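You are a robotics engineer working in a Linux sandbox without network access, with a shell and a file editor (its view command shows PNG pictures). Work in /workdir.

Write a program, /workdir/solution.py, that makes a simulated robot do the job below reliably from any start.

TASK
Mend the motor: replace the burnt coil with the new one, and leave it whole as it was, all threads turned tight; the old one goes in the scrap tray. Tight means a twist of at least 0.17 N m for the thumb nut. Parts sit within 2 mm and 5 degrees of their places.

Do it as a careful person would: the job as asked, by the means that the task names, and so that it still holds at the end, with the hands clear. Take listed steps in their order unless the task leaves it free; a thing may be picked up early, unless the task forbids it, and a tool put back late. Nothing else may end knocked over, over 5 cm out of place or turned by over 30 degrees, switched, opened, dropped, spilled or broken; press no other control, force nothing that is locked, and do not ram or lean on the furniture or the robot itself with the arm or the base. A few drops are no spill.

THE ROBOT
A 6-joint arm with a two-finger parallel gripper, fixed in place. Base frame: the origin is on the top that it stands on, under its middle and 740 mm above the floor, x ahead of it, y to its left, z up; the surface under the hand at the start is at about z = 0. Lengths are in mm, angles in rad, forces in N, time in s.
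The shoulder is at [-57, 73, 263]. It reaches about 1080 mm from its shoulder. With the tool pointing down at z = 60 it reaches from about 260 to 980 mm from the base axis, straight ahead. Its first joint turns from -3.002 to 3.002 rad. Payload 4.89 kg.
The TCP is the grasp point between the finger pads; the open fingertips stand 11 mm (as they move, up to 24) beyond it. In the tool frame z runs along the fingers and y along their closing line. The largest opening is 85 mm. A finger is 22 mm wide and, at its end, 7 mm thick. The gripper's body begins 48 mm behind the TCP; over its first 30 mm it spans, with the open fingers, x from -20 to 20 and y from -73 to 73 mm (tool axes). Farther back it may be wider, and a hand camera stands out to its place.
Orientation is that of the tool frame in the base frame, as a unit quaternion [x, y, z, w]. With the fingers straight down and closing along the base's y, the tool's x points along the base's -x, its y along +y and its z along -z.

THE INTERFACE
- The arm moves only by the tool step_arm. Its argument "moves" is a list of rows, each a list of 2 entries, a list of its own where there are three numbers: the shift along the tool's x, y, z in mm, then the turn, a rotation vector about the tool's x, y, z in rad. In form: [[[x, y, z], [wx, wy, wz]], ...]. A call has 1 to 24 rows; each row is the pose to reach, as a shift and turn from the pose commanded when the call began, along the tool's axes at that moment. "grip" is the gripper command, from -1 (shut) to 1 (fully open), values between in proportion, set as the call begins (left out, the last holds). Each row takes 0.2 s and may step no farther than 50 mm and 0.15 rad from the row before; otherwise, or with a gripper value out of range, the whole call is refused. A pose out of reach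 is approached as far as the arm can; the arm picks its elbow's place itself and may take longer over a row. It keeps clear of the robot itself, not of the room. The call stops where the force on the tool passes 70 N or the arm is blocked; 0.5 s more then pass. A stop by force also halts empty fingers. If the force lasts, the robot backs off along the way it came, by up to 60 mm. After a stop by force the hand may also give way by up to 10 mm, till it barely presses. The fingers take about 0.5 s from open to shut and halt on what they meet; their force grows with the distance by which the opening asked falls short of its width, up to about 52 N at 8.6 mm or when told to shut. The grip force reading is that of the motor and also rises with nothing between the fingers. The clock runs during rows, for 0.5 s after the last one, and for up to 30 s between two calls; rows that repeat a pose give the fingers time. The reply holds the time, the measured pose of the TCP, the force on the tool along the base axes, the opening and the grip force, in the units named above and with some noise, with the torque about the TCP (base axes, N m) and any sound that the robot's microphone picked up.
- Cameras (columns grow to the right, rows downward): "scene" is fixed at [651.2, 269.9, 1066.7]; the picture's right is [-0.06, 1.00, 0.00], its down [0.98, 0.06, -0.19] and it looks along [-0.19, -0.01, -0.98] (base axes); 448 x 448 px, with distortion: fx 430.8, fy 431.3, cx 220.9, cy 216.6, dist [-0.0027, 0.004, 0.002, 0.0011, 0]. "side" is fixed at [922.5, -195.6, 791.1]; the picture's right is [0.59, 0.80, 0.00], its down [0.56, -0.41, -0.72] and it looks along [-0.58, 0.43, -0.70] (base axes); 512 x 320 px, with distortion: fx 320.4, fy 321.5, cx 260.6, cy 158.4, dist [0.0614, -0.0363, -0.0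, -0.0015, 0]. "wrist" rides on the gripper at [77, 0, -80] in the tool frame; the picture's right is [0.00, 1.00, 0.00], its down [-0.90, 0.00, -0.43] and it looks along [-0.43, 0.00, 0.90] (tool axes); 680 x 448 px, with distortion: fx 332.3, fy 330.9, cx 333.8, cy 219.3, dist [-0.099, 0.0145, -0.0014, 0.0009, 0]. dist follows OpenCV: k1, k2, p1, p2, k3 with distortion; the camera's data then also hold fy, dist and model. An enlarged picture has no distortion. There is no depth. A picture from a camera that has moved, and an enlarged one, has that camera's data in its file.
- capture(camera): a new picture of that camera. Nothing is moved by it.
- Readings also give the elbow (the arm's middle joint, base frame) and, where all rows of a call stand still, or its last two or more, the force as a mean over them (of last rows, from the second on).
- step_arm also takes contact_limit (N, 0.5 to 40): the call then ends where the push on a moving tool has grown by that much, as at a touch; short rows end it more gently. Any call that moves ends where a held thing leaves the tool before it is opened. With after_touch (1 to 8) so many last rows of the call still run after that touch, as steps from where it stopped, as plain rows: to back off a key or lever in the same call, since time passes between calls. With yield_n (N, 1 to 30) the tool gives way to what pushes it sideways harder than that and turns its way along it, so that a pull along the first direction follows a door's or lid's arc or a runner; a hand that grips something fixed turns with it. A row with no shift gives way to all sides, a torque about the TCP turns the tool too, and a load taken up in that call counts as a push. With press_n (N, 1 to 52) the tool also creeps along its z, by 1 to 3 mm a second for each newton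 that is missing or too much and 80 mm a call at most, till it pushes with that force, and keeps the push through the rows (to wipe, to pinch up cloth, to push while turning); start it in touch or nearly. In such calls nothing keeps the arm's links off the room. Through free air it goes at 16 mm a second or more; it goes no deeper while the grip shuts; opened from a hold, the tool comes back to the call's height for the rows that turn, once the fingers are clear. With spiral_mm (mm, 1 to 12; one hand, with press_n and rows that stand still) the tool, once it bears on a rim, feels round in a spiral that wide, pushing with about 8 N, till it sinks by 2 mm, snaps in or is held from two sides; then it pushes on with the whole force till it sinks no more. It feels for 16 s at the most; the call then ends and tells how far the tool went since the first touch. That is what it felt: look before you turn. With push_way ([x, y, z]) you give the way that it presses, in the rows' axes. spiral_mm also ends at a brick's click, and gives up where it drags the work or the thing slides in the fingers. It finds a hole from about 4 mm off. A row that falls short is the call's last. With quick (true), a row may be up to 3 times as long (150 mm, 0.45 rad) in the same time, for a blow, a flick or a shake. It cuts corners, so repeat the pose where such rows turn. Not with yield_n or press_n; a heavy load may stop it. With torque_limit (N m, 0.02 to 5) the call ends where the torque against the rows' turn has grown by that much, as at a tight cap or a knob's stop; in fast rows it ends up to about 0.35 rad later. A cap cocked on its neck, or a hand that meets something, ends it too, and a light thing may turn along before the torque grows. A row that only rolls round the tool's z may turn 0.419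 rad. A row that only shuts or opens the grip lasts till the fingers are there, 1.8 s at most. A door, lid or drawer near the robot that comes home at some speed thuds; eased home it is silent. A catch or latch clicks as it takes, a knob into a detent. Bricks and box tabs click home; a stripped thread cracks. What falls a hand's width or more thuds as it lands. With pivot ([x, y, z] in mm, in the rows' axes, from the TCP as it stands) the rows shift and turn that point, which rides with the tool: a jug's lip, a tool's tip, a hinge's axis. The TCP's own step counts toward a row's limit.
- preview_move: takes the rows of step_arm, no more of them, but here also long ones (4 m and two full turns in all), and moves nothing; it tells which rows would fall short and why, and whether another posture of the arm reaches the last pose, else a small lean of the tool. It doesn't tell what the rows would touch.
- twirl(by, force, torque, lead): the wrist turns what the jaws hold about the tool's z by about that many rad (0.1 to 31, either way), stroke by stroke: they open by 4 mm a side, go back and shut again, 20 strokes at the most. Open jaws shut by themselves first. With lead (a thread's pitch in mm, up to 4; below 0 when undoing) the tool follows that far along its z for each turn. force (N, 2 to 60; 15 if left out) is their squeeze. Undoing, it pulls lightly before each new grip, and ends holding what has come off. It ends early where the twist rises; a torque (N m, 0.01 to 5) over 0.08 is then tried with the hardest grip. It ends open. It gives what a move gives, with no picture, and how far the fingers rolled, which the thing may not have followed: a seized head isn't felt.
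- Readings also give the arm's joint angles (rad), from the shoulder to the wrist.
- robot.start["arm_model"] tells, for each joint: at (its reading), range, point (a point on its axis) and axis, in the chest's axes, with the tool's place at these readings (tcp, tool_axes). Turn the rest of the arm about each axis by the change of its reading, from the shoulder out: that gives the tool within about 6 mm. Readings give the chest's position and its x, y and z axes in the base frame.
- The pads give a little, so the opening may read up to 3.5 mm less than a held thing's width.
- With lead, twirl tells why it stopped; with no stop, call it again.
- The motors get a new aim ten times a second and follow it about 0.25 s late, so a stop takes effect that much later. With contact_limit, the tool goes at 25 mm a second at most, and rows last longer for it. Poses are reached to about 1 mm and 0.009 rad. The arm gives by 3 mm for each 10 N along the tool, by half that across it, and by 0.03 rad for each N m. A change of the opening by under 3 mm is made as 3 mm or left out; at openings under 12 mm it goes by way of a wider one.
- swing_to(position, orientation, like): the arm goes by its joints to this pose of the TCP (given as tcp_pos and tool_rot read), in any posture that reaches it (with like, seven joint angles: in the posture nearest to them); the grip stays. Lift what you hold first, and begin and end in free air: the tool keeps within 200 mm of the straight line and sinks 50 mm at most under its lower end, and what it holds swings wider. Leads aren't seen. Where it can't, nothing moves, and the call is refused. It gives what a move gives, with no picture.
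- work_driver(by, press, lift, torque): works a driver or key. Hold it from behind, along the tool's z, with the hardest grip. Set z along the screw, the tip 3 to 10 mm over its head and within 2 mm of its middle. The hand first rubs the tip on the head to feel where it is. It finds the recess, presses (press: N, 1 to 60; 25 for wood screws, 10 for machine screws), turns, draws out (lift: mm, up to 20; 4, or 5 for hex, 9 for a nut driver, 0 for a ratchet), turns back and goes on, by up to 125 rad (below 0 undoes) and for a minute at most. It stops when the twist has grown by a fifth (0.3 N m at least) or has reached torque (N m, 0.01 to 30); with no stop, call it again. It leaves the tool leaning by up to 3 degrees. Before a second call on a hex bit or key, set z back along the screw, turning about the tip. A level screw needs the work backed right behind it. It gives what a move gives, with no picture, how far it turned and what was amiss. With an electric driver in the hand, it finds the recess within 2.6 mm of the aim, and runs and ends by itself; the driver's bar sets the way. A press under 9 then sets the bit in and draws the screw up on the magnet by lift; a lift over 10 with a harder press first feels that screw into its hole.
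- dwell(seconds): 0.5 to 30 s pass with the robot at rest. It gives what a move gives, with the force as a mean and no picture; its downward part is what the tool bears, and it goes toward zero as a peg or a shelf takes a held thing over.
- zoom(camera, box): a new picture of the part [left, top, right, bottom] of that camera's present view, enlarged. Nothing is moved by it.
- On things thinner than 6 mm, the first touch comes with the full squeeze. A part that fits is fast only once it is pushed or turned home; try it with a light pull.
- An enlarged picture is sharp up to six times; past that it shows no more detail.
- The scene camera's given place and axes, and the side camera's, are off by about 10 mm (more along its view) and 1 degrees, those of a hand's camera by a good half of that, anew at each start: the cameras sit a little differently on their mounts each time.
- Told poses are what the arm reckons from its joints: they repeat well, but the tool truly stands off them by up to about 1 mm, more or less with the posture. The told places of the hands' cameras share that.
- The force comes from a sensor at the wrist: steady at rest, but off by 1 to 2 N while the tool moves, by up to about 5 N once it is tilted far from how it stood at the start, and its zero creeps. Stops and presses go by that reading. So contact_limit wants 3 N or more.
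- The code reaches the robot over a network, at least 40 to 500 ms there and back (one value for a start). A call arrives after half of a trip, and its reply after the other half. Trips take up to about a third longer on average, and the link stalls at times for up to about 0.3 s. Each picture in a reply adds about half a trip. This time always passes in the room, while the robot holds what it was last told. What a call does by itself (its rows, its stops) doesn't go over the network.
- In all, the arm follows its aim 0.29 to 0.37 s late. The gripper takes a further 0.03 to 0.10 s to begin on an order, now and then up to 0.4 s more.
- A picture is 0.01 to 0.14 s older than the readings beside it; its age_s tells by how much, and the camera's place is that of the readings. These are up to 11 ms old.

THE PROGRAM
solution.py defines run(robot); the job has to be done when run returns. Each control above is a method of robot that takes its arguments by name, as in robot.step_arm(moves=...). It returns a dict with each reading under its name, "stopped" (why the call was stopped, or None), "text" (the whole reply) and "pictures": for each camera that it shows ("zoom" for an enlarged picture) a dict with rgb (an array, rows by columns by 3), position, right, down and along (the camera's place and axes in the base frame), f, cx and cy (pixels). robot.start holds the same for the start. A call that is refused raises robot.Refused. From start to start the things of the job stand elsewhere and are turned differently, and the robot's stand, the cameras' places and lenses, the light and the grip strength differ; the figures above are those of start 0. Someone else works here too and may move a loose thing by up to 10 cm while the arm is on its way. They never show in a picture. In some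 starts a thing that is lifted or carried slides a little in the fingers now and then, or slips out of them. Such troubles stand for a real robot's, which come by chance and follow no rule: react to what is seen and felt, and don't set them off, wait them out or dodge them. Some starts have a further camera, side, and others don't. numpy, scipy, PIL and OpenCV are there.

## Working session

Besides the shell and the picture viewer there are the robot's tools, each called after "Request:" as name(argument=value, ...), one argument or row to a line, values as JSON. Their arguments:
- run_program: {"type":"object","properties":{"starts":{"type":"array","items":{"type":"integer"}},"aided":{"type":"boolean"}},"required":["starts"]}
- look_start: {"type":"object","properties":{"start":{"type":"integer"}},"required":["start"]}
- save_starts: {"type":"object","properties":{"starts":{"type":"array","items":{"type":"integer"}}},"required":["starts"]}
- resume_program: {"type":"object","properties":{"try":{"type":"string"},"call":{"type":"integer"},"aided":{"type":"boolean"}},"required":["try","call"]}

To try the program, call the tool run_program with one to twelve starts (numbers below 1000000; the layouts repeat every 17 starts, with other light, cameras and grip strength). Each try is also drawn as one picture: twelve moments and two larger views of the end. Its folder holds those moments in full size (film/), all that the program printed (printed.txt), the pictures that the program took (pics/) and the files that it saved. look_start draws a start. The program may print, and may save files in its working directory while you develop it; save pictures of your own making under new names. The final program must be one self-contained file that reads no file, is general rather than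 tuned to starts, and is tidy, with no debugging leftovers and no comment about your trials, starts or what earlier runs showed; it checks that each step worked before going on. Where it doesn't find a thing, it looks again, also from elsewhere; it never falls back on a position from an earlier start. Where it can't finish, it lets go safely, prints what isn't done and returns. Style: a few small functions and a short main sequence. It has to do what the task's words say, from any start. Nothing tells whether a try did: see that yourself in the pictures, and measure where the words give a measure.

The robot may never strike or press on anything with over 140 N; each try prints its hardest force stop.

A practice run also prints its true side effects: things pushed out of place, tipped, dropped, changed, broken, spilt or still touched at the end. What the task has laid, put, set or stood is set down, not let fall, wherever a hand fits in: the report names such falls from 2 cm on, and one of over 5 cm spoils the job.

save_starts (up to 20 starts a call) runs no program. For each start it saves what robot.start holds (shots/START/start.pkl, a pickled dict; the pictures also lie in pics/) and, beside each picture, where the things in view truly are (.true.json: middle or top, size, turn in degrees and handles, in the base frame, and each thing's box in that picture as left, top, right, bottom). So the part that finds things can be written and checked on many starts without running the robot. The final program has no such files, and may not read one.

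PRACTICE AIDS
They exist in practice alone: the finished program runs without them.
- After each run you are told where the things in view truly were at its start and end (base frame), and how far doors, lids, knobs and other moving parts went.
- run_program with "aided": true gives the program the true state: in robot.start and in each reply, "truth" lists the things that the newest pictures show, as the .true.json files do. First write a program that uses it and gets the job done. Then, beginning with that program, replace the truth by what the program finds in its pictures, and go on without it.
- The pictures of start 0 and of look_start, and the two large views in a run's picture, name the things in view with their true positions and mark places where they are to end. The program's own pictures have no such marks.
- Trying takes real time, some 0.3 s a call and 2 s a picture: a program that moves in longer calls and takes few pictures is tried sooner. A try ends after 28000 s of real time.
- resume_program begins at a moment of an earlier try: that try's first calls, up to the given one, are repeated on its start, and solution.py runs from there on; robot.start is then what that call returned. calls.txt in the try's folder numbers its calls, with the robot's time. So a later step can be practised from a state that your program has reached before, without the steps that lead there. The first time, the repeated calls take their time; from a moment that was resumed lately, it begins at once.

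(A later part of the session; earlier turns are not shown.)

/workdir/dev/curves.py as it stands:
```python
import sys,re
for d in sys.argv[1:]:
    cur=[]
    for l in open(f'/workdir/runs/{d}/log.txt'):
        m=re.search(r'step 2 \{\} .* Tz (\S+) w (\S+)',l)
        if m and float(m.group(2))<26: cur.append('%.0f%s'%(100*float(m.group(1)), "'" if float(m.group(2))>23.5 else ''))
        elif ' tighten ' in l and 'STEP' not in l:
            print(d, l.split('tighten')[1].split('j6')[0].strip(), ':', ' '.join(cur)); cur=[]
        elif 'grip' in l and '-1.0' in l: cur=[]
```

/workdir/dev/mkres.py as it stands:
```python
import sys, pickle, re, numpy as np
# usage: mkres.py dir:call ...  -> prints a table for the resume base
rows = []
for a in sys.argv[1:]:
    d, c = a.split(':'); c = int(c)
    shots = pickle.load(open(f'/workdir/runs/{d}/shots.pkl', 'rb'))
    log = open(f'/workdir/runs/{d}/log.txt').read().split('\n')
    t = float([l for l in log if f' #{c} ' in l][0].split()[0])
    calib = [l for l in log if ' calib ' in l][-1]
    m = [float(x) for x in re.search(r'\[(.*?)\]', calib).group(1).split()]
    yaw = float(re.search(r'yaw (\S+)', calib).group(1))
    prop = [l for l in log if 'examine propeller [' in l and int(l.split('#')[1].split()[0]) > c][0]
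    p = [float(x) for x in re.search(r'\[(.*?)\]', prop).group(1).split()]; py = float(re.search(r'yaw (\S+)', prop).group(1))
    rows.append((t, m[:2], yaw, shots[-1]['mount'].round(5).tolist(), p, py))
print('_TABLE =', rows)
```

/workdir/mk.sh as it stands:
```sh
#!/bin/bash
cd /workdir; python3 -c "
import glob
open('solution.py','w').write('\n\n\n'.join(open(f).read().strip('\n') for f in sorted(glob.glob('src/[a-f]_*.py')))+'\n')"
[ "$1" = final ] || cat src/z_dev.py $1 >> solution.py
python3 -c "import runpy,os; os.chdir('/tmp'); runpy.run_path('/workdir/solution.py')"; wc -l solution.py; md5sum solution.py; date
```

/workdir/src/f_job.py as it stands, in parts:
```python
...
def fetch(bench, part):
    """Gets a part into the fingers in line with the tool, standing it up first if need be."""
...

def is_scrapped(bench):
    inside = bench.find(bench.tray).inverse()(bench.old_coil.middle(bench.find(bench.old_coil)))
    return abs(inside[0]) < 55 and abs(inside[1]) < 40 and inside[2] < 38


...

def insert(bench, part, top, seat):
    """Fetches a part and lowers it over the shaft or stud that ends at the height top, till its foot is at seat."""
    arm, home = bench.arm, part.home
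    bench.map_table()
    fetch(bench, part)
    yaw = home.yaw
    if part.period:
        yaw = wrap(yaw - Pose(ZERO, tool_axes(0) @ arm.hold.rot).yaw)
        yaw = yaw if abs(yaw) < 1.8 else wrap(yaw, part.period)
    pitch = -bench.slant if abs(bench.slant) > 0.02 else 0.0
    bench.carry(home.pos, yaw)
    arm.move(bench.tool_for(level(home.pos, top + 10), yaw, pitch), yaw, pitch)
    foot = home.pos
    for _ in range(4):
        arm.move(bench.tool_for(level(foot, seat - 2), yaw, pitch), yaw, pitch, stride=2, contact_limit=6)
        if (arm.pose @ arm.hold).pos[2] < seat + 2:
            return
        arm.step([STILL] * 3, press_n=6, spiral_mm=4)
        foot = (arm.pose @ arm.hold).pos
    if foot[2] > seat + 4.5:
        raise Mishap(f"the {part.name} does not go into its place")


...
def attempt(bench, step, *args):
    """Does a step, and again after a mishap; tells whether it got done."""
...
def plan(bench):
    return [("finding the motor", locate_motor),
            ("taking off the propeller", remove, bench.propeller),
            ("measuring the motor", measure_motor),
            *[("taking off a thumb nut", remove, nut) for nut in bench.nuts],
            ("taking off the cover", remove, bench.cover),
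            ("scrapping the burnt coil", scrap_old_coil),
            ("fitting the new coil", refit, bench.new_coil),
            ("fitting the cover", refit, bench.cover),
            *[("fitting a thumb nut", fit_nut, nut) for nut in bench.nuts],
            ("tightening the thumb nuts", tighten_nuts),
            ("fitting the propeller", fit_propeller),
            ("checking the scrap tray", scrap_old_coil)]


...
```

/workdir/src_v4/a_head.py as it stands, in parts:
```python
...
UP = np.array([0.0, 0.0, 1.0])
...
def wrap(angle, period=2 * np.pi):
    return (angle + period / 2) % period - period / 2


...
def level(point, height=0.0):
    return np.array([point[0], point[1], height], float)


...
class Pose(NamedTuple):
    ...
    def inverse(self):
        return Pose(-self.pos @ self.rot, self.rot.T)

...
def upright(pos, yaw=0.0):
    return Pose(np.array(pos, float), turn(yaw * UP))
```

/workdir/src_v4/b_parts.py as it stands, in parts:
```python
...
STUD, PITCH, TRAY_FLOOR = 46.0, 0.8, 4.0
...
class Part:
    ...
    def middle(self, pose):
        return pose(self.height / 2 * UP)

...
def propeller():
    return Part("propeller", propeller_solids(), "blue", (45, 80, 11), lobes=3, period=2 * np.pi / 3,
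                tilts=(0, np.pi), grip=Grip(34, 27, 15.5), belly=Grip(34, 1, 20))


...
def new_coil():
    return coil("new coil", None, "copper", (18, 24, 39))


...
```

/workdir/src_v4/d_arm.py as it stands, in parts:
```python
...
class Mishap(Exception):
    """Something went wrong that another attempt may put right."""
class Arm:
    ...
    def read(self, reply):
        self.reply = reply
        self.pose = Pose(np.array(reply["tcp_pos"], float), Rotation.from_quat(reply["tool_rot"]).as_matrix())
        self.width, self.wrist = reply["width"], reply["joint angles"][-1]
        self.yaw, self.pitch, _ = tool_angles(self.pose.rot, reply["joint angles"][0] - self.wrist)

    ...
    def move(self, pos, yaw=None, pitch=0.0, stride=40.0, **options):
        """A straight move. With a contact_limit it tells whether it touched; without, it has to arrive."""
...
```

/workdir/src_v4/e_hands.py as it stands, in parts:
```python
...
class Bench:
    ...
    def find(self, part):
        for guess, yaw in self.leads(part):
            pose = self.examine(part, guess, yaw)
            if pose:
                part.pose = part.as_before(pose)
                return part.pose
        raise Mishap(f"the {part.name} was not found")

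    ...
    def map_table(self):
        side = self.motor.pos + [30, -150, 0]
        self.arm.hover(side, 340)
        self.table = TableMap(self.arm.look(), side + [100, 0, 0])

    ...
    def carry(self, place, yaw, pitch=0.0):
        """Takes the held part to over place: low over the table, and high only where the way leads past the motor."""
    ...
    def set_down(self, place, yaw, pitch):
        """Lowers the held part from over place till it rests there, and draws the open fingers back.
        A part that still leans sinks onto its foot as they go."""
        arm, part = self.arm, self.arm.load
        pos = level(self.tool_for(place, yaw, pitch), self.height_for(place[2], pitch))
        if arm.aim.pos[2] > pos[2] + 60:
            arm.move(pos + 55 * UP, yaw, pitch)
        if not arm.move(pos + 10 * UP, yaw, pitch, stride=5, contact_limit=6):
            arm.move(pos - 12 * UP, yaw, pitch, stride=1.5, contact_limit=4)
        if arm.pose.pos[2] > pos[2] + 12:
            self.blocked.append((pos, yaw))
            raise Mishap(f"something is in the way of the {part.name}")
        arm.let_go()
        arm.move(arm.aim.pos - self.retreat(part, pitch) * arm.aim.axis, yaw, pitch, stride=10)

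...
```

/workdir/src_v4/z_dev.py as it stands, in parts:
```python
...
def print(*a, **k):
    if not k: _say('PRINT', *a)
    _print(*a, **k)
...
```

```bash
cd /workdir && python3 - <<'E'
p='src/f_job.py'; s=open(p).read()
a=s.index('def is_scrapped'); b=s.index('def insert')
s=s[:a]+'''def is_scrapped(bench, lean):
    """Whether the burnt coil stands or lies in the tray, leaning by no more than this."""
    tray, coil = bench.find(bench.tray), bench.find(bench.old_coil)
    inside = tray.inverse()(bench.old_coil.middle(coil))
    return all(abs(inside) < (55, 40, 38)) and abs(wrap(coil.tilt, np.pi / 2)) <= lean


def scrap_old_coil(bench, lean):
    coil = bench.old_coil
    if not coil.mounted and is_scrapped(bench, lean):
        return
    place = level(bench.find(bench.tray).pos, TRAY_FLOOR)
    fetch(bench, coil)
    bench.carry(place, 0.0)
    bench.set_down(place, 0.0, 0.0)
    if not is_scrapped(bench, lean):
        raise Mishap("the burnt coil is not in the scrap tray")


'''+s[b:]
s=s.replace('("scrapping the burnt coil", scrap_old_coil),','("scrapping the burnt coil", scrap_old_coil, np.pi / 4),')
s=s.replace('("checking the scrap tray", scrap_old_coil)]','("seeing that the burnt coil rests flat in the tray", scrap_old_coil, 0.15)]')
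open(p,'w').write(s)
p='src/e_hands.py'; s=open(p).read()
assert 'arm.move(pos - 12 * UP, yaw, pitch, stride=1.5, contact_limit=4)' in s
s=s.replace('arm.move(pos - 12 * UP, yaw, pitch, stride=1.5, contact_limit=4)','arm.move(pos - 11 * UP, yaw, pitch, stride=1, contact_limit=4)')
open(p,'w').write(s)
E
grep -h "examine burnt coil \[" runs/0[4-6]*/log.txt | grep -o "tilt [0-9.]* yaw.*TRUE.*tilt [0-9]*" | awk '{t=$2; tt=$NF; d=t-tt; if (d<0) d=-d; print int(d), tt}' | sort -n | uniq -c | tail -12
python3 dev/mkres.py 062_start6:500 > dev/table62.py; cat dev/table62.py; grep -n "STEP" runs/062_start6/log.txt | tail -5
```

```text
     73 0 0
      2 0 14
_TABLE = [(860.8, [449.29, 150.26], -0.1, [-2.02237, -2.13122, 1.14341, -0.00793, 0.00035, -0.00384], [474.86, -34.09, 0.0], -30.1)]
325: 598.6 #327 STEP tighten_nuts
539: 897.3 #529 STEP fit_propeller
568: 944.1 #561 STEP scrap_old_coil
577: 952.3 #569 STEP _experiment
579: 983.8 #570 STEP remove propeller
```

```bash
cd /workdir && cat dev/rbase.py dev/table62.py > dev/x18.py; cat >> dev/x18.py <<'E'
def _experiment(bench):
    bench.propeller.pose, bench.propeller.mounted = upright(bench.propeller.home.pos, np.radians(-30)), True
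    bench.map_table()
    bench.tray.pose = upright([797.7, 279.7, 0], np.radians(-12.9))
    bench.old_coil.home = bench.new_coil.home
    bench.old_coil.pose = upright([768.0, 319.0, 9.0])
    print(attempt(bench, scrap_old_coil, 0.15))
E
./mk.sh dev/x18.py
```

```text
1363 solution.py
21b55c2efed8f33bb1a3d821328d522b  solution.py
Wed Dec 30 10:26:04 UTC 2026
```

Request:
resume_program(
  try="062_start6",
  call=561,
  aided=true,
)

```text
start 6: the program ran to its end; ended at 1000 s after 47 calls; force stops 0; side effects: none; picture: runs/063_start6/film.png
truly, at the start (base frame, mm): new coil middle [616.0, 134.0, 20.0], turned 125.0 degrees; motor cover middle [450.0, 150.0, 81.0], turned 0.0 degrees; thumb nut middle [404.0, 150.0, 93.0], turned 0.0 degrees; thumb nut middle [496.0, 150.0, 93.0], turned 0.0 degrees; fan propeller middle [449.0, 164.0, 134.0], turned 0.0 degrees; burnt coil middle [450.0, 150.0, 58.0], turned 0.0 degrees; motor scrap top [799.0, 277.0, 4.0], turned -11.0 degrees; fan motor leaflet middle [364.0, 459.0, 133.0], turned -13.0 degrees
truly, at the end (base frame, mm): new coil middle [450.0, 151.0, 58.0], turned 126.0 degrees; motor cover middle [450.0, 150.0, 81.0], turned 0.0 degrees; thumb nut middle [404.0, 150.0, 93.0], turned -132.0 degrees; thumb nut middle [496.0, 150.0, 93.0], turned -132.0 degrees; fan propeller middle [449.0, 164.0, 134.0], turned 0.0 degrees; burnt coil middle [797.0, 278.0, 24.0], turned -29.0 degrees; motor scrap top [798.0, 279.0, 4.0], turned -13.0 degrees; scrap tray middle [798.0, 279.0, 13.0], turned -13.0 degrees; rotor stand middle [640.0, 260.0, 8.0], turned 0.0 degrees; washer rest middle [810.0, -90.0, 7.0], turned -9.0 degrees
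before  coil [450.0, 151.0, 58.0]:126.0/0 cover [450.0, 150.0, 81.0]:0.0/0 b nut [404.0, 150.0, 93.0]:-132.0/0 b nut [496.0, 150.0, 93.0]:-132.0/0
True
The motor is mended.
```

```bash
cd /workdir && ./mk.sh final && cp solution.py final_v2.py && awk 'length>120' solution.py | wc -l && grep -n "open(\|truth\|pickle\|print(\|start [0-9]\|trial" solution.py; python3 -m pyflakes solution.py 2>&1 | head
```

```text
1251 solution.py
68cb0459d8dc7bcc26a4a62298cf51b4  solution.py
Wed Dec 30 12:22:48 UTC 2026
0
1171:    print(f"The thumb nuts took a twist of {twists[0]:.2f} and {twists[1]:.2f} N m.")
1223:            print(f"Trouble: {mishap}.")
1249:        print("Not done: " + "; ".join(step[0] for step in steps) + ".")
1251:        print("The motor is mended.")
python3.13: No module named pyflakes
```

Request:
run_program(
  starts=[1012,1013,1014,1015,1016,1017,1018,1019,1020,1021,1022,1023],
  aided=false,
)

```text
start 1012: the program ran to its end; ended at 1119 s after 548 calls; force stops 0; side effects: none; picture: runs/064_start1012/film.png
truly, at the start (base frame, mm): new coil middle [610.0, 62.0, 20.0], turned 176.0 degrees; motor cover middle [400.0, 200.0, 81.0], turned 0.0 degrees; thumb nut middle [354.0, 200.0, 93.0], turned 0.0 degrees; thumb nut middle [446.0, 200.0, 93.0], turned 0.0 degrees; fan propeller middle [399.0, 214.0, 134.0], turned 0.0 degrees; burnt coil middle [400.0, 200.0, 58.0], turned 0.0 degrees; motor scrap top [784.0, 310.0, 4.0], turned 18.0 degrees; fan motor leaflet middle [396.0, 551.0, 133.0], turned 1.0 degrees
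truly, at the end (base frame, mm): new coil middle [400.0, 200.0, 58.0], turned 175.0 degrees; motor cover middle [400.0, 200.0, 81.0], turned 0.0 degrees; thumb nut middle [354.0, 200.0, 93.0], turned -119.0 degrees; thumb nut middle [446.0, 200.0, 93.0], turned 78.0 degrees; fan propeller middle [399.0, 214.0, 134.0], turned 0.0 degrees; burnt coil middle [784.0, 310.0, 24.0], turned 0.0 degrees; motor scrap top [784.0, 310.0, 4.0], turned 18.0 degrees; scrap tray middle [784.0, 310.0, 13.0], turned 18.0 degrees; rotor stand middle [590.0, 310.0, 8.0], turned 0.0 degrees; washer rest middle [760.0, -40.0, 7.0], turned -9.0 degrees
The thumb nuts took a twist of 0.52 and 0.48 N m.
The motor is mended.

start 1013: the program ran to its end; ended at 1356 s after 626 calls; force stops 0; side effects: none; picture: runs/064_start1013/film.png
truly, at the start (base frame, mm): new coil middle [680.0, 120.0, 20.0], turned -68.0 degrees; motor cover middle [498.0, 151.0, 81.0], turned 0.0 degrees; thumb nut middle [452.0, 151.0, 93.0], turned 0.0 degrees; thumb nut middle [544.0, 151.0, 93.0], turned 0.0 degrees; fan propeller middle [497.0, 165.0, 134.0], turned 0.0 degrees; burnt coil middle [498.0, 151.0, 58.0], turned 0.0 degrees; motor scrap top [880.0, 231.0, 4.0], turned -18.0 degrees; pivot block middle [358.0, -169.0, 15.0], turned -14.0 degrees
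truly, at the end (base frame, mm): new coil middle [498.0, 151.0, 58.0], turned -68.0 degrees; motor cover middle [498.0, 151.0, 81.0], turned 0.0 degrees; thumb nut middle [452.0, 151.0, 93.0], turned -130.0 degrees; thumb nut middle [544.0, 151.0, 93.0], turned 116.0 degrees; fan propeller middle [497.0, 165.0, 134.0], turned 0.0 degrees; burnt coil middle [880.0, 231.0, 24.0], turned 0.0 degrees; motor scrap top [880.0, 231.0, 4.0], turned -18.0 degrees; scrap tray middle [880.0, 231.0, 13.0], turned -18.0 degrees; rotor stand middle [688.0, 261.0, 8.0], turned 0.0 degrees; washer rest middle [858.0, -89.0, 7.0], turned -9.0 degrees
Trouble: the cover slipped out of the fingers.
Trouble: the thumb nut slipped out of the fingers.
The thumb nuts took a twist of 0.53 and 0.46 N m.
The motor is mended.

start 1014: the program ran to its end; ended at 1061 s after 557 calls; force stops 0; side effects: none; picture: runs/064_start1014/film.png
truly, at the start (base frame, mm): new coil middle [504.0, 97.0, 20.0], turned -35.0 degrees; motor cover middle [498.0, 251.0, 81.0], turned 0.0 degrees; thumb nut middle [452.0, 251.0, 93.0], turned 0.0 degrees; thumb nut middle [544.0, 251.0, 93.0], turned 0.0 degrees; fan propeller middle [496.0, 265.0, 134.0], turned 0.0 degrees; burnt coil middle [498.0, 251.0, 58.0], turned 0.0 degrees; motor scrap top [794.0, 199.0, 4.0], turned 8.0 degrees; pivot block middle [358.0, -69.0, 15.0], turned -14.0 degrees
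truly, at the end (base frame, mm): new coil middle [498.0, 251.0, 58.0], turned -20.0 degrees; motor cover middle [498.0, 251.0, 81.0], turned 0.0 degrees; thumb nut middle [452.0, 251.0, 93.0], turned -127.0 degrees; thumb nut middle [544.0, 251.0, 93.0], turned -110.0 degrees; fan propeller middle [496.0, 265.0, 134.0], turned 1.0 degrees; burnt coil middle [794.0, 200.0, 24.0], turned 0.0 degrees; motor scrap top [794.0, 199.0, 4.0], turned 8.0 degrees; scrap tray middle [794.0, 199.0, 13.0], turned 8.0 degrees; washer rest middle [858.0, 11.0, 7.0], turned -9.0 degrees; rotor stand middle [688.0, 361.0, 8.0], turned 0.0 degrees
The thumb nuts took a twist of 0.46 and 0.44 N m.
The motor is mended.

start 1015: the program ran to its end; ended at 1003 s after 539 calls; force stops 0; side effects: none; picture: runs/064_start1015/film.png
truly, at the start (base frame, mm): new coil middle [624.0, 271.0, 20.0], turned 59.0 degrees; motor cover middle [449.0, 250.0, 81.0], turned 0.0 degrees; thumb nut middle [403.0, 250.0, 93.0], turned 0.0 degrees; thumb nut middle [495.0, 250.0, 93.0], turned 0.0 degrees; fan propeller middle [447.0, 264.0, 134.0], turned 0.0 degrees; motor scrap top [832.0, 242.0, 4.0], turned 37.0 degrees; washer rest middle [809.0, 10.0, 7.0], turned -9.0 degrees; scrap tray middle [832.0, 242.0, 13.0], turned 37.0 degrees
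truly, at the end (base frame, mm): new coil middle [448.0, 251.0, 58.0], turned 59.0 degrees; motor cover middle [449.0, 250.0, 81.0], turned 0.0 degrees; thumb nut middle [403.0, 250.0, 93.0], turned -130.0 degrees; thumb nut middle [495.0, 250.0, 93.0], turned -132.0 degrees; fan propeller middle [447.0, 264.0, 134.0], turned 0.0 degrees; burnt coil middle [832.0, 241.0, 24.0], turned 0.0 degrees; motor scrap top [832.0, 242.0, 4.0], turned 37.0 degrees; scrap tray middle [832.0, 242.0, 13.0], turned 37.0 degrees; washer rest middle [809.0, 10.0, 7.0], turned -9.0 degrees; rotor stand middle [639.0, 360.0, 8.0], turned 0.0 degrees
The thumb nuts took a twist of 0.43 and 0.58 N m.
The motor is mended.

start 1016: the program ran to its end; ended at 1013 s after 561 calls; force stops 0; side effects: none; picture: runs/064_start1016/film.png
truly, at the start (base frame, mm): new coil middle [512.0, 58.0, 20.0], turned -63.0 degrees; motor cover middle [350.0, 250.0, 81.0], turned 0.0 degrees; thumb nut middle [304.0, 250.0, 93.0], turned 0.0 degrees; thumb nut middle [396.0, 250.0, 93.0], turned 0.0 degrees; fan propeller middle [349.0, 264.0, 134.0], turned 0.0 degrees; burnt coil middle [350.0, 250.0, 58.0], turned 0.0 degrees; motor scrap top [614.0, 185.0, 4.0], turned -177.0 degrees; rotor stand middle [540.0, 360.0, 8.0], turned 0.0 degrees
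truly, at the end (base frame, mm): new coil middle [350.0, 250.0, 58.0], turned -63.0 degrees; motor cover middle [350.0, 250.0, 81.0], turned 1.0 degrees; thumb nut middle [304.0, 250.0, 93.0], turned -130.0 degrees; thumb nut middle [396.0, 250.0, 93.0], turned -131.0 degrees; fan propeller middle [349.0, 264.0, 134.0], turned -1.0 degrees; burnt coil middle [615.0, 186.0, 24.0], turned 0.0 degrees; motor scrap top [614.0, 185.0, 4.0], turned -177.0 degrees; scrap tray middle [614.0, 185.0, 13.0], turned -177.0 degrees; washer rest middle [710.0, 10.0, 7.0], turned -9.0 degrees; rotor stand middle [540.0, 360.0, 8.0], turned 0.0 degrees
The thumb nuts took a twist of 0.47 and 0.35 N m.
The motor is mended.

start 1017: the program ran to its end; ended at 1124 s after 526 calls; force stops 0; side effects: none; picture: runs/064_start1017/film.png
truly, at the start (base frame, mm): new coil middle [513.0, 111.0, 20.0], turned -18.0 degrees; motor cover middle [350.0, 200.0, 81.0], turned 0.0 degrees; thumb nut middle [304.0, 200.0, 93.0], turned 0.0 degrees; thumb nut middle [396.0, 200.0, 93.0], turned 0.0 degrees; fan propeller middle [349.0, 214.0, 134.0], turned 0.0 degrees; burnt coil middle [350.0, 200.0, 58.0], turned 0.0 degrees; motor scrap top [722.0, 211.0, 4.0], turned 4.0 degrees; fan motor leaflet middle [489.0, 549.0, 133.0], turned -1.0 degrees; rotor stand middle [540.0, 310.0, 8.0], turned 0.0 degrees
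truly, at the end (base frame, mm): new coil middle [350.0, 200.0, 58.0], turned -15.0 degrees; motor cover middle [350.0, 200.0, 81.0], turned -1.0 degrees; thumb nut middle [304.0, 200.0, 93.0], turned -62.0 degrees; thumb nut middle [396.0, 200.0, 93.0], turned -94.0 degrees; fan propeller middle [349.0, 214.0, 134.0], turned 0.0 degrees; burnt coil middle [722.0, 211.0, 24.0], turned 0.0 degrees; motor scrap top [722.0, 211.0, 4.0], turned 4.0 degrees; scrap tray middle [722.0, 211.0, 13.0], turned 4.0 degrees; washer rest middle [710.0, -40.0, 7.0], turned -9.0 degrees; rotor stand middle [540.0, 310.0, 8.0], turned 0.0 degrees
The thumb nuts took a twist of 0.70 and 0.46 N m.
The motor is mended.

start 1018: the program ran to its end; ended at 1006 s after 568 calls; force stops 0; side effects: none; picture: runs/064_start1018/film.png
truly, at the start (base frame, mm): new coil middle [327.0, 75.0, 20.0], turned 76.0 degrees; motor cover middle [300.0, 200.0, 81.0], turned 0.0 degrees; thumb nut middle [254.0, 200.0, 93.0], turned 0.0 degrees; thumb nut middle [346.0, 200.0, 93.0], turned 0.0 degrees; fan propeller middle [299.0, 214.0, 134.0], turned 0.0 degrees; burnt coil middle [300.0, 200.0, 58.0], turned 0.0 degrees; motor scrap top [565.0, 184.0, 4.0], turned -88.0 degrees; scrap tray middle [565.0, 184.0, 13.0], turned -88.0 degrees; rotor stand middle [490.0, 310.0, 8.0], turned 0.0 degrees
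truly, at the end (base frame, mm): new coil middle [300.0, 200.0, 58.0], turned 75.0 degrees; motor cover middle [300.0, 200.0, 81.0], turned -1.0 degrees; thumb nut middle [254.0, 200.0, 93.0], turned -51.0 degrees; thumb nut middle [346.0, 200.0, 93.0], turned -132.0 degrees; fan propeller middle [299.0, 214.0, 134.0], turned 0.0 degrees; burnt coil middle [565.0, 183.0, 24.0], turned 0.0 degrees; motor scrap top [565.0, 184.0, 4.0], turned -88.0 degrees; scrap tray middle [565.0, 184.0, 13.0], turned -88.0 degrees; washer rest middle [660.0, -40.0, 7.0], turned -9.0 degrees; rotor stand middle [490.0, 310.0, 8.0], turned 0.0 degrees
The thumb nuts took a twist of 0.48 and 0.43 N m.
The motor is mended.

start 1019: the program ran to its end; ended at 1012 s after 550 calls; force stops 0; side effects: none; picture: runs/064_start1019/film.png
truly, at the start (base frame, mm): new coil middle [644.0, 224.0, 20.0], turned -114.0 degrees; motor cover middle [500.0, 200.0, 81.0], turned 0.0 degrees; thumb nut middle [454.0, 200.0, 93.0], turned 0.0 degrees; thumb nut middle [546.0, 200.0, 93.0], turned 0.0 degrees; fan propeller middle [499.0, 214.0, 134.0], turned 0.0 degrees; burnt coil middle [500.0, 200.0, 58.0], turned 0.0 degrees; motor scrap top [847.0, 320.0, 4.0], turned 15.0 degrees; fan motor leaflet middle [439.0, 479.0, 133.0], turned 8.0 degrees
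truly, at the end (base frame, mm): new coil middle [501.0, 200.0, 58.0], turned -114.0 degrees; motor cover middle [500.0, 200.0, 81.0], turned 0.0 degrees; thumb nut middle [546.0, 200.0, 93.0], turned -129.0 degrees; fan propeller middle [499.0, 214.0, 134.0], turned 0.0 degrees; burnt coil middle [847.0, 321.0, 24.0], turned 0.0 degrees; motor scrap top [847.0, 320.0, 4.0], turned 15.0 degrees; scrap tray middle [847.0, 320.0, 13.0], turned 15.0 degrees; rotor stand middle [690.0, 310.0, 8.0], turned 0.0 degrees; washer rest middle [860.0, -40.0, 7.0], turned -9.0 degrees
The thumb nuts took a twist of 0.43 and 0.44 N m.
The motor is mended.

start 1020: the program ran to its end; ended at 1097 s after 576 calls; force stops 0; side effects: none; picture: runs/064_start1020/film.png
truly, at the start (base frame, mm): new coil middle [461.0, 218.0, 20.0], turned 20.0 degrees; motor cover middle [300.0, 200.0, 81.0], turned 0.0 degrees; thumb nut middle [254.0, 200.0, 93.0], turned 0.0 degrees; thumb nut middle [346.0, 200.0, 93.0], turned 0.0 degrees; fan propeller middle [299.0, 214.0, 134.0], turned 0.0 degrees; burnt coil middle [300.0, 200.0, 58.0], turned 0.0 degrees; motor scrap top [699.0, 188.0, 4.0], turned -34.0 degrees; washer rest middle [660.0, -40.0, 7.0], turned -9.0 degrees
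truly, at the end (base frame, mm): new coil middle [300.0, 200.0, 58.0], turned 20.0 degrees; motor cover middle [300.0, 200.0, 81.0], turned 0.0 degrees; thumb nut middle [254.0, 200.0, 93.0], turned -87.0 degrees; thumb nut middle [346.0, 200.0, 93.0], turned -132.0 degrees; fan propeller middle [299.0, 214.0, 134.0], turned 0.0 degrees; burnt coil middle [699.0, 187.0, 24.0], turned 0.0 degrees; motor scrap top [699.0, 188.0, 4.0], turned -34.0 degrees; scrap tray middle [699.0, 188.0, 13.0], turned -34.0 degrees; washer rest middle [660.0, -40.0, 7.0], turned -9.0 degrees; rotor stand middle [490.0, 310.0, 8.0], turned 0.0 degrees
Trouble: the cover is not where it was.
The thumb nuts took a twist of 0.43 and 0.43 N m.
The motor is mended.

start 1021: the program ran to its end; ended at 945 s after 542 calls; force stops 0; side effects: none; picture: runs/064_start1021/film.png
truly, at the start (base frame, mm): new coil middle [619.0, 125.0, 20.0], turned -139.0 degrees; motor cover middle [400.0, 200.0, 81.0], turned 0.0 degrees; thumb nut middle [354.0, 200.0, 93.0], turned 0.0 degrees; thumb nut middle [446.0, 200.0, 93.0], turned 0.0 degrees; fan propeller middle [399.0, 214.0, 134.0], turned 0.0 degrees; burnt coil middle [400.0, 200.0, 58.0], turned 0.0 degrees; motor scrap top [782.0, 161.0, 4.0], turned 13.0 degrees; fan motor leaflet middle [473.0, 495.0, 133.0], turned 0.0 degrees; rotor stand middle [590.0, 310.0, 8.0], turned 0.0 degrees
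truly, at the end (base frame, mm): new coil middle [400.0, 200.0, 58.0], turned -139.0 degrees; motor cover middle [400.0, 200.0, 81.0], turned 0.0 degrees; thumb nut middle [354.0, 200.0, 93.0], turned -51.0 degrees; thumb nut middle [446.0, 200.0, 93.0], turned -126.0 degrees; fan propeller middle [399.0, 214.0, 134.0], turned 0.0 degrees; burnt coil middle [782.0, 160.0, 24.0], turned 0.0 degrees; motor scrap top [782.0, 161.0, 4.0], turned 13.0 degrees; scrap tray middle [782.0, 161.0, 13.0], turned 13.0 degrees; washer rest middle [760.0, -40.0, 7.0], turned -9.0 degrees; rotor stand middle [590.0, 310.0, 8.0], turned 0.0 degrees
The thumb nuts took a twist of 0.47 and 0.51 N m.
The motor is mended.

start 1022: the program ran to its end; ended at 983 s after 576 calls; force stops 0; side effects: none; picture: runs/064_start1022/film.png
truly, at the start (base frame, mm): new coil middle [558.0, 229.0, 20.0], turned 166.0 degrees; motor cover middle [400.0, 200.0, 81.0], turned 0.0 degrees; thumb nut middle [354.0, 200.0, 93.0], turned 0.0 degrees; thumb nut middle [446.0, 200.0, 93.0], turned 0.0 degrees; fan propeller middle [399.0, 214.0, 134.0], turned 0.0 degrees; burnt coil middle [400.0, 200.0, 58.0], turned 0.0 degrees; motor scrap top [695.0, 152.0, 4.0], turned 11.0 degrees; rotor stand middle [590.0, 310.0, 8.0], turned 0.0 degrees; scrap tray middle [695.0, 152.0, 13.0], turned 11.0 degrees; fan motor leaflet middle [333.0, 497.0, 133.0], turned 14.0 degrees
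truly, at the end (base frame, mm): new coil middle [400.0, 200.0, 58.0], turned 166.0 degrees; motor cover middle [400.0, 201.0, 81.0], turned 0.0 degrees; thumb nut middle [354.0, 200.0, 93.0], turned -143.0 degrees; thumb nut middle [446.0, 200.0, 93.0], turned -150.0 degrees; fan propeller middle [399.0, 214.0, 134.0], turned 0.0 degrees; burnt coil middle [695.0, 152.0, 24.0], turned 1.0 degrees; motor scrap top [695.0, 152.0, 4.0], turned 11.0 degrees; scrap tray middle [695.0, 152.0, 13.0], turned 11.0 degrees; washer rest middle [760.0, -40.0, 7.0], turned -9.0 degrees; rotor stand middle [590.0, 310.0, 8.0], turned 0.0 degrees
The thumb nuts took a twist of 0.53 and 0.43 N m.
The motor is mended.

start 1023: the program ran to its end; ended at 1024 s after 579 calls; force stops 0; side effects: none; picture: runs/064_start1023/film.png
truly, at the start (base frame, mm): new coil middle [528.0, 122.0, 20.0], turned -177.0 degrees; motor cover middle [350.0, 200.0, 81.0], turned 0.0 degrees; thumb nut middle [304.0, 200.0, 93.0], turned 0.0 degrees; thumb nut middle [396.0, 200.0, 93.0], turned 0.0 degrees; fan propeller middle [349.0, 214.0, 134.0], turned 0.0 degrees; burnt coil middle [350.0, 200.0, 58.0], turned 0.0 degrees; motor scrap top [701.0, 248.0, 4.0], turned -13.0 degrees; washer rest middle [710.0, -40.0, 7.0], turned -9.0 degrees
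truly, at the end (base frame, mm): new coil middle [350.0, 199.0, 58.0], turned -177.0 degrees; motor cover middle [350.0, 200.0, 81.0], turned 0.0 degrees; thumb nut middle [304.0, 200.0, 93.0], turned -87.0 degrees; thumb nut middle [396.0, 200.0, 93.0], turned -134.0 degrees; fan propeller middle [348.0, 214.0, 134.0], turned 0.0 degrees; burnt coil middle [700.0, 249.0, 24.0], turned 1.0 degrees; motor scrap top [701.0, 248.0, 4.0], turned -13.0 degrees; scrap tray middle [701.0, 248.0, 13.0], turned -13.0 degrees; rotor stand middle [540.0, 310.0, 8.0], turned 0.0 degrees; washer rest middle [710.0, -40.0, 7.0], turned -9.0 degrees
Trouble: the thumb nut is not where it was.
The thumb nuts took a twist of 0.44 and 0.45 N m.
The motor is mended.
```

View /workdir/runs/064_start1019/film.png

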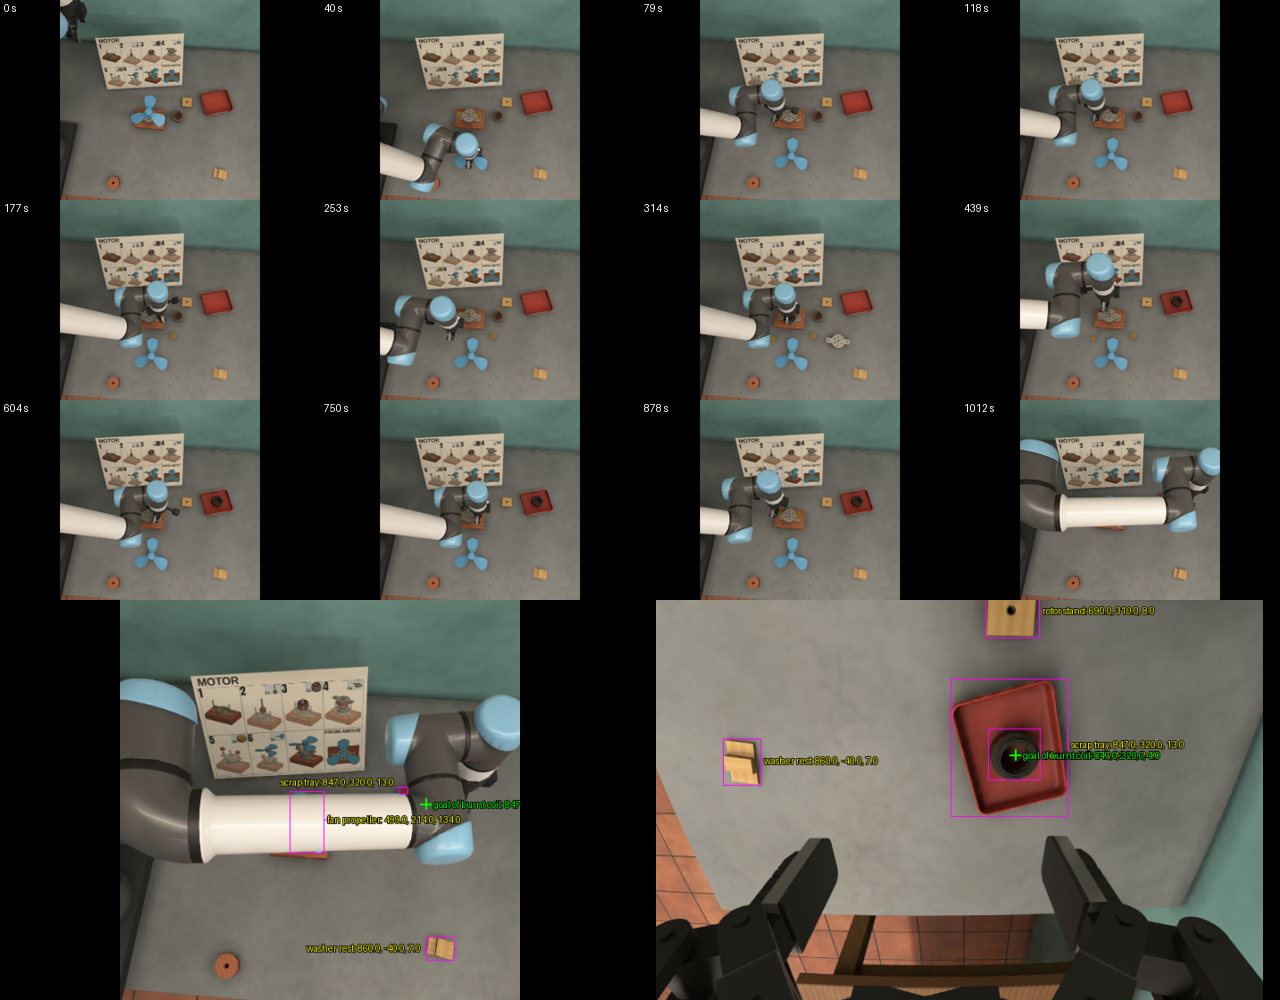

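```bash
cd /workdir && ls runs/064_start1019/pics | tail -16; ls runs/064_start1019/film; python3 dev/curves.py 062_start{3,5,6,7,11,12,13,14,15,16,2000,2001} | grep " 0.42 " | sed 's/.*: //' | tr -d "'" | awk '{m=0; for(i=1;i<=NF;i++) if($i>m)m=$i; print m}' | sort -n | tail -8; python3 dev/curves.py 062_start{3,5,6,7,11,12,13,14,15,16,2000,2001} | grep " 0.42 \[0.[5-9]"
```

```text
570_zoom.json
570_zoom.png
574_wrist.json
574_wrist.png
594_zoom.json
594_zoom.png
597_zoom.json
597_zoom.png
599_zoom.json
599_zoom.png
601_zoom.json
601_zoom.png
603_zoom.json
603_zoom.png
605_zoom.json
605_zoom.png
00_0s.png
01_40s.png
02_79s.png
03_118s.png
04_177s.png
05_253s.png
06_314s.png
07_439s.png
08_604s.png
09_750s.png
10_878s.png
11_1012s.png
70
70
70
70
71
71
74
74
062_start3 304.0 0.42 [0.52 0.06] : 52 51 55 55' 47'
062_start3 304.0 0.42 [0.51 0.04] : 45 57 47' 55' 50'
062_start5 447.0 0.42 [0.56 0.03] : 44 62 42' 64' 61'
062_start7 496.0 0.42 [0.5 0.1] : -8 13 32 45 57 66 60 70 70
062_start16 452.0 0.42 [0.52 0.05] : 26 46 50 62' 69'
```

```bash
cd /workdir; md5sum solution.py final_v2.py; ls runs/064_start1019/pics | tail -20; tail -30 runs/064_start1019/printed.txt
```

```text
68cb0459d8dc7bcc26a4a62298cf51b4  solution.py
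68cb0459d8dc7bcc26a4a62298cf51b4  final_v2.py
566_wrist.json
566_wrist.png
568_zoom.json
568_zoom.png
570_zoom.json
570_zoom.png
574_wrist.json
574_wrist.png
594_zoom.json
594_zoom.png
597_zoom.json
597_zoom.png
599_zoom.json
599_zoom.png
601_zoom.json
601_zoom.png
603_zoom.json
603_zoom.png
605_zoom.json
605_zoom.png
The thumb nuts took a twist of 0.43 and 0.44 N m.
The motor is mended.
```

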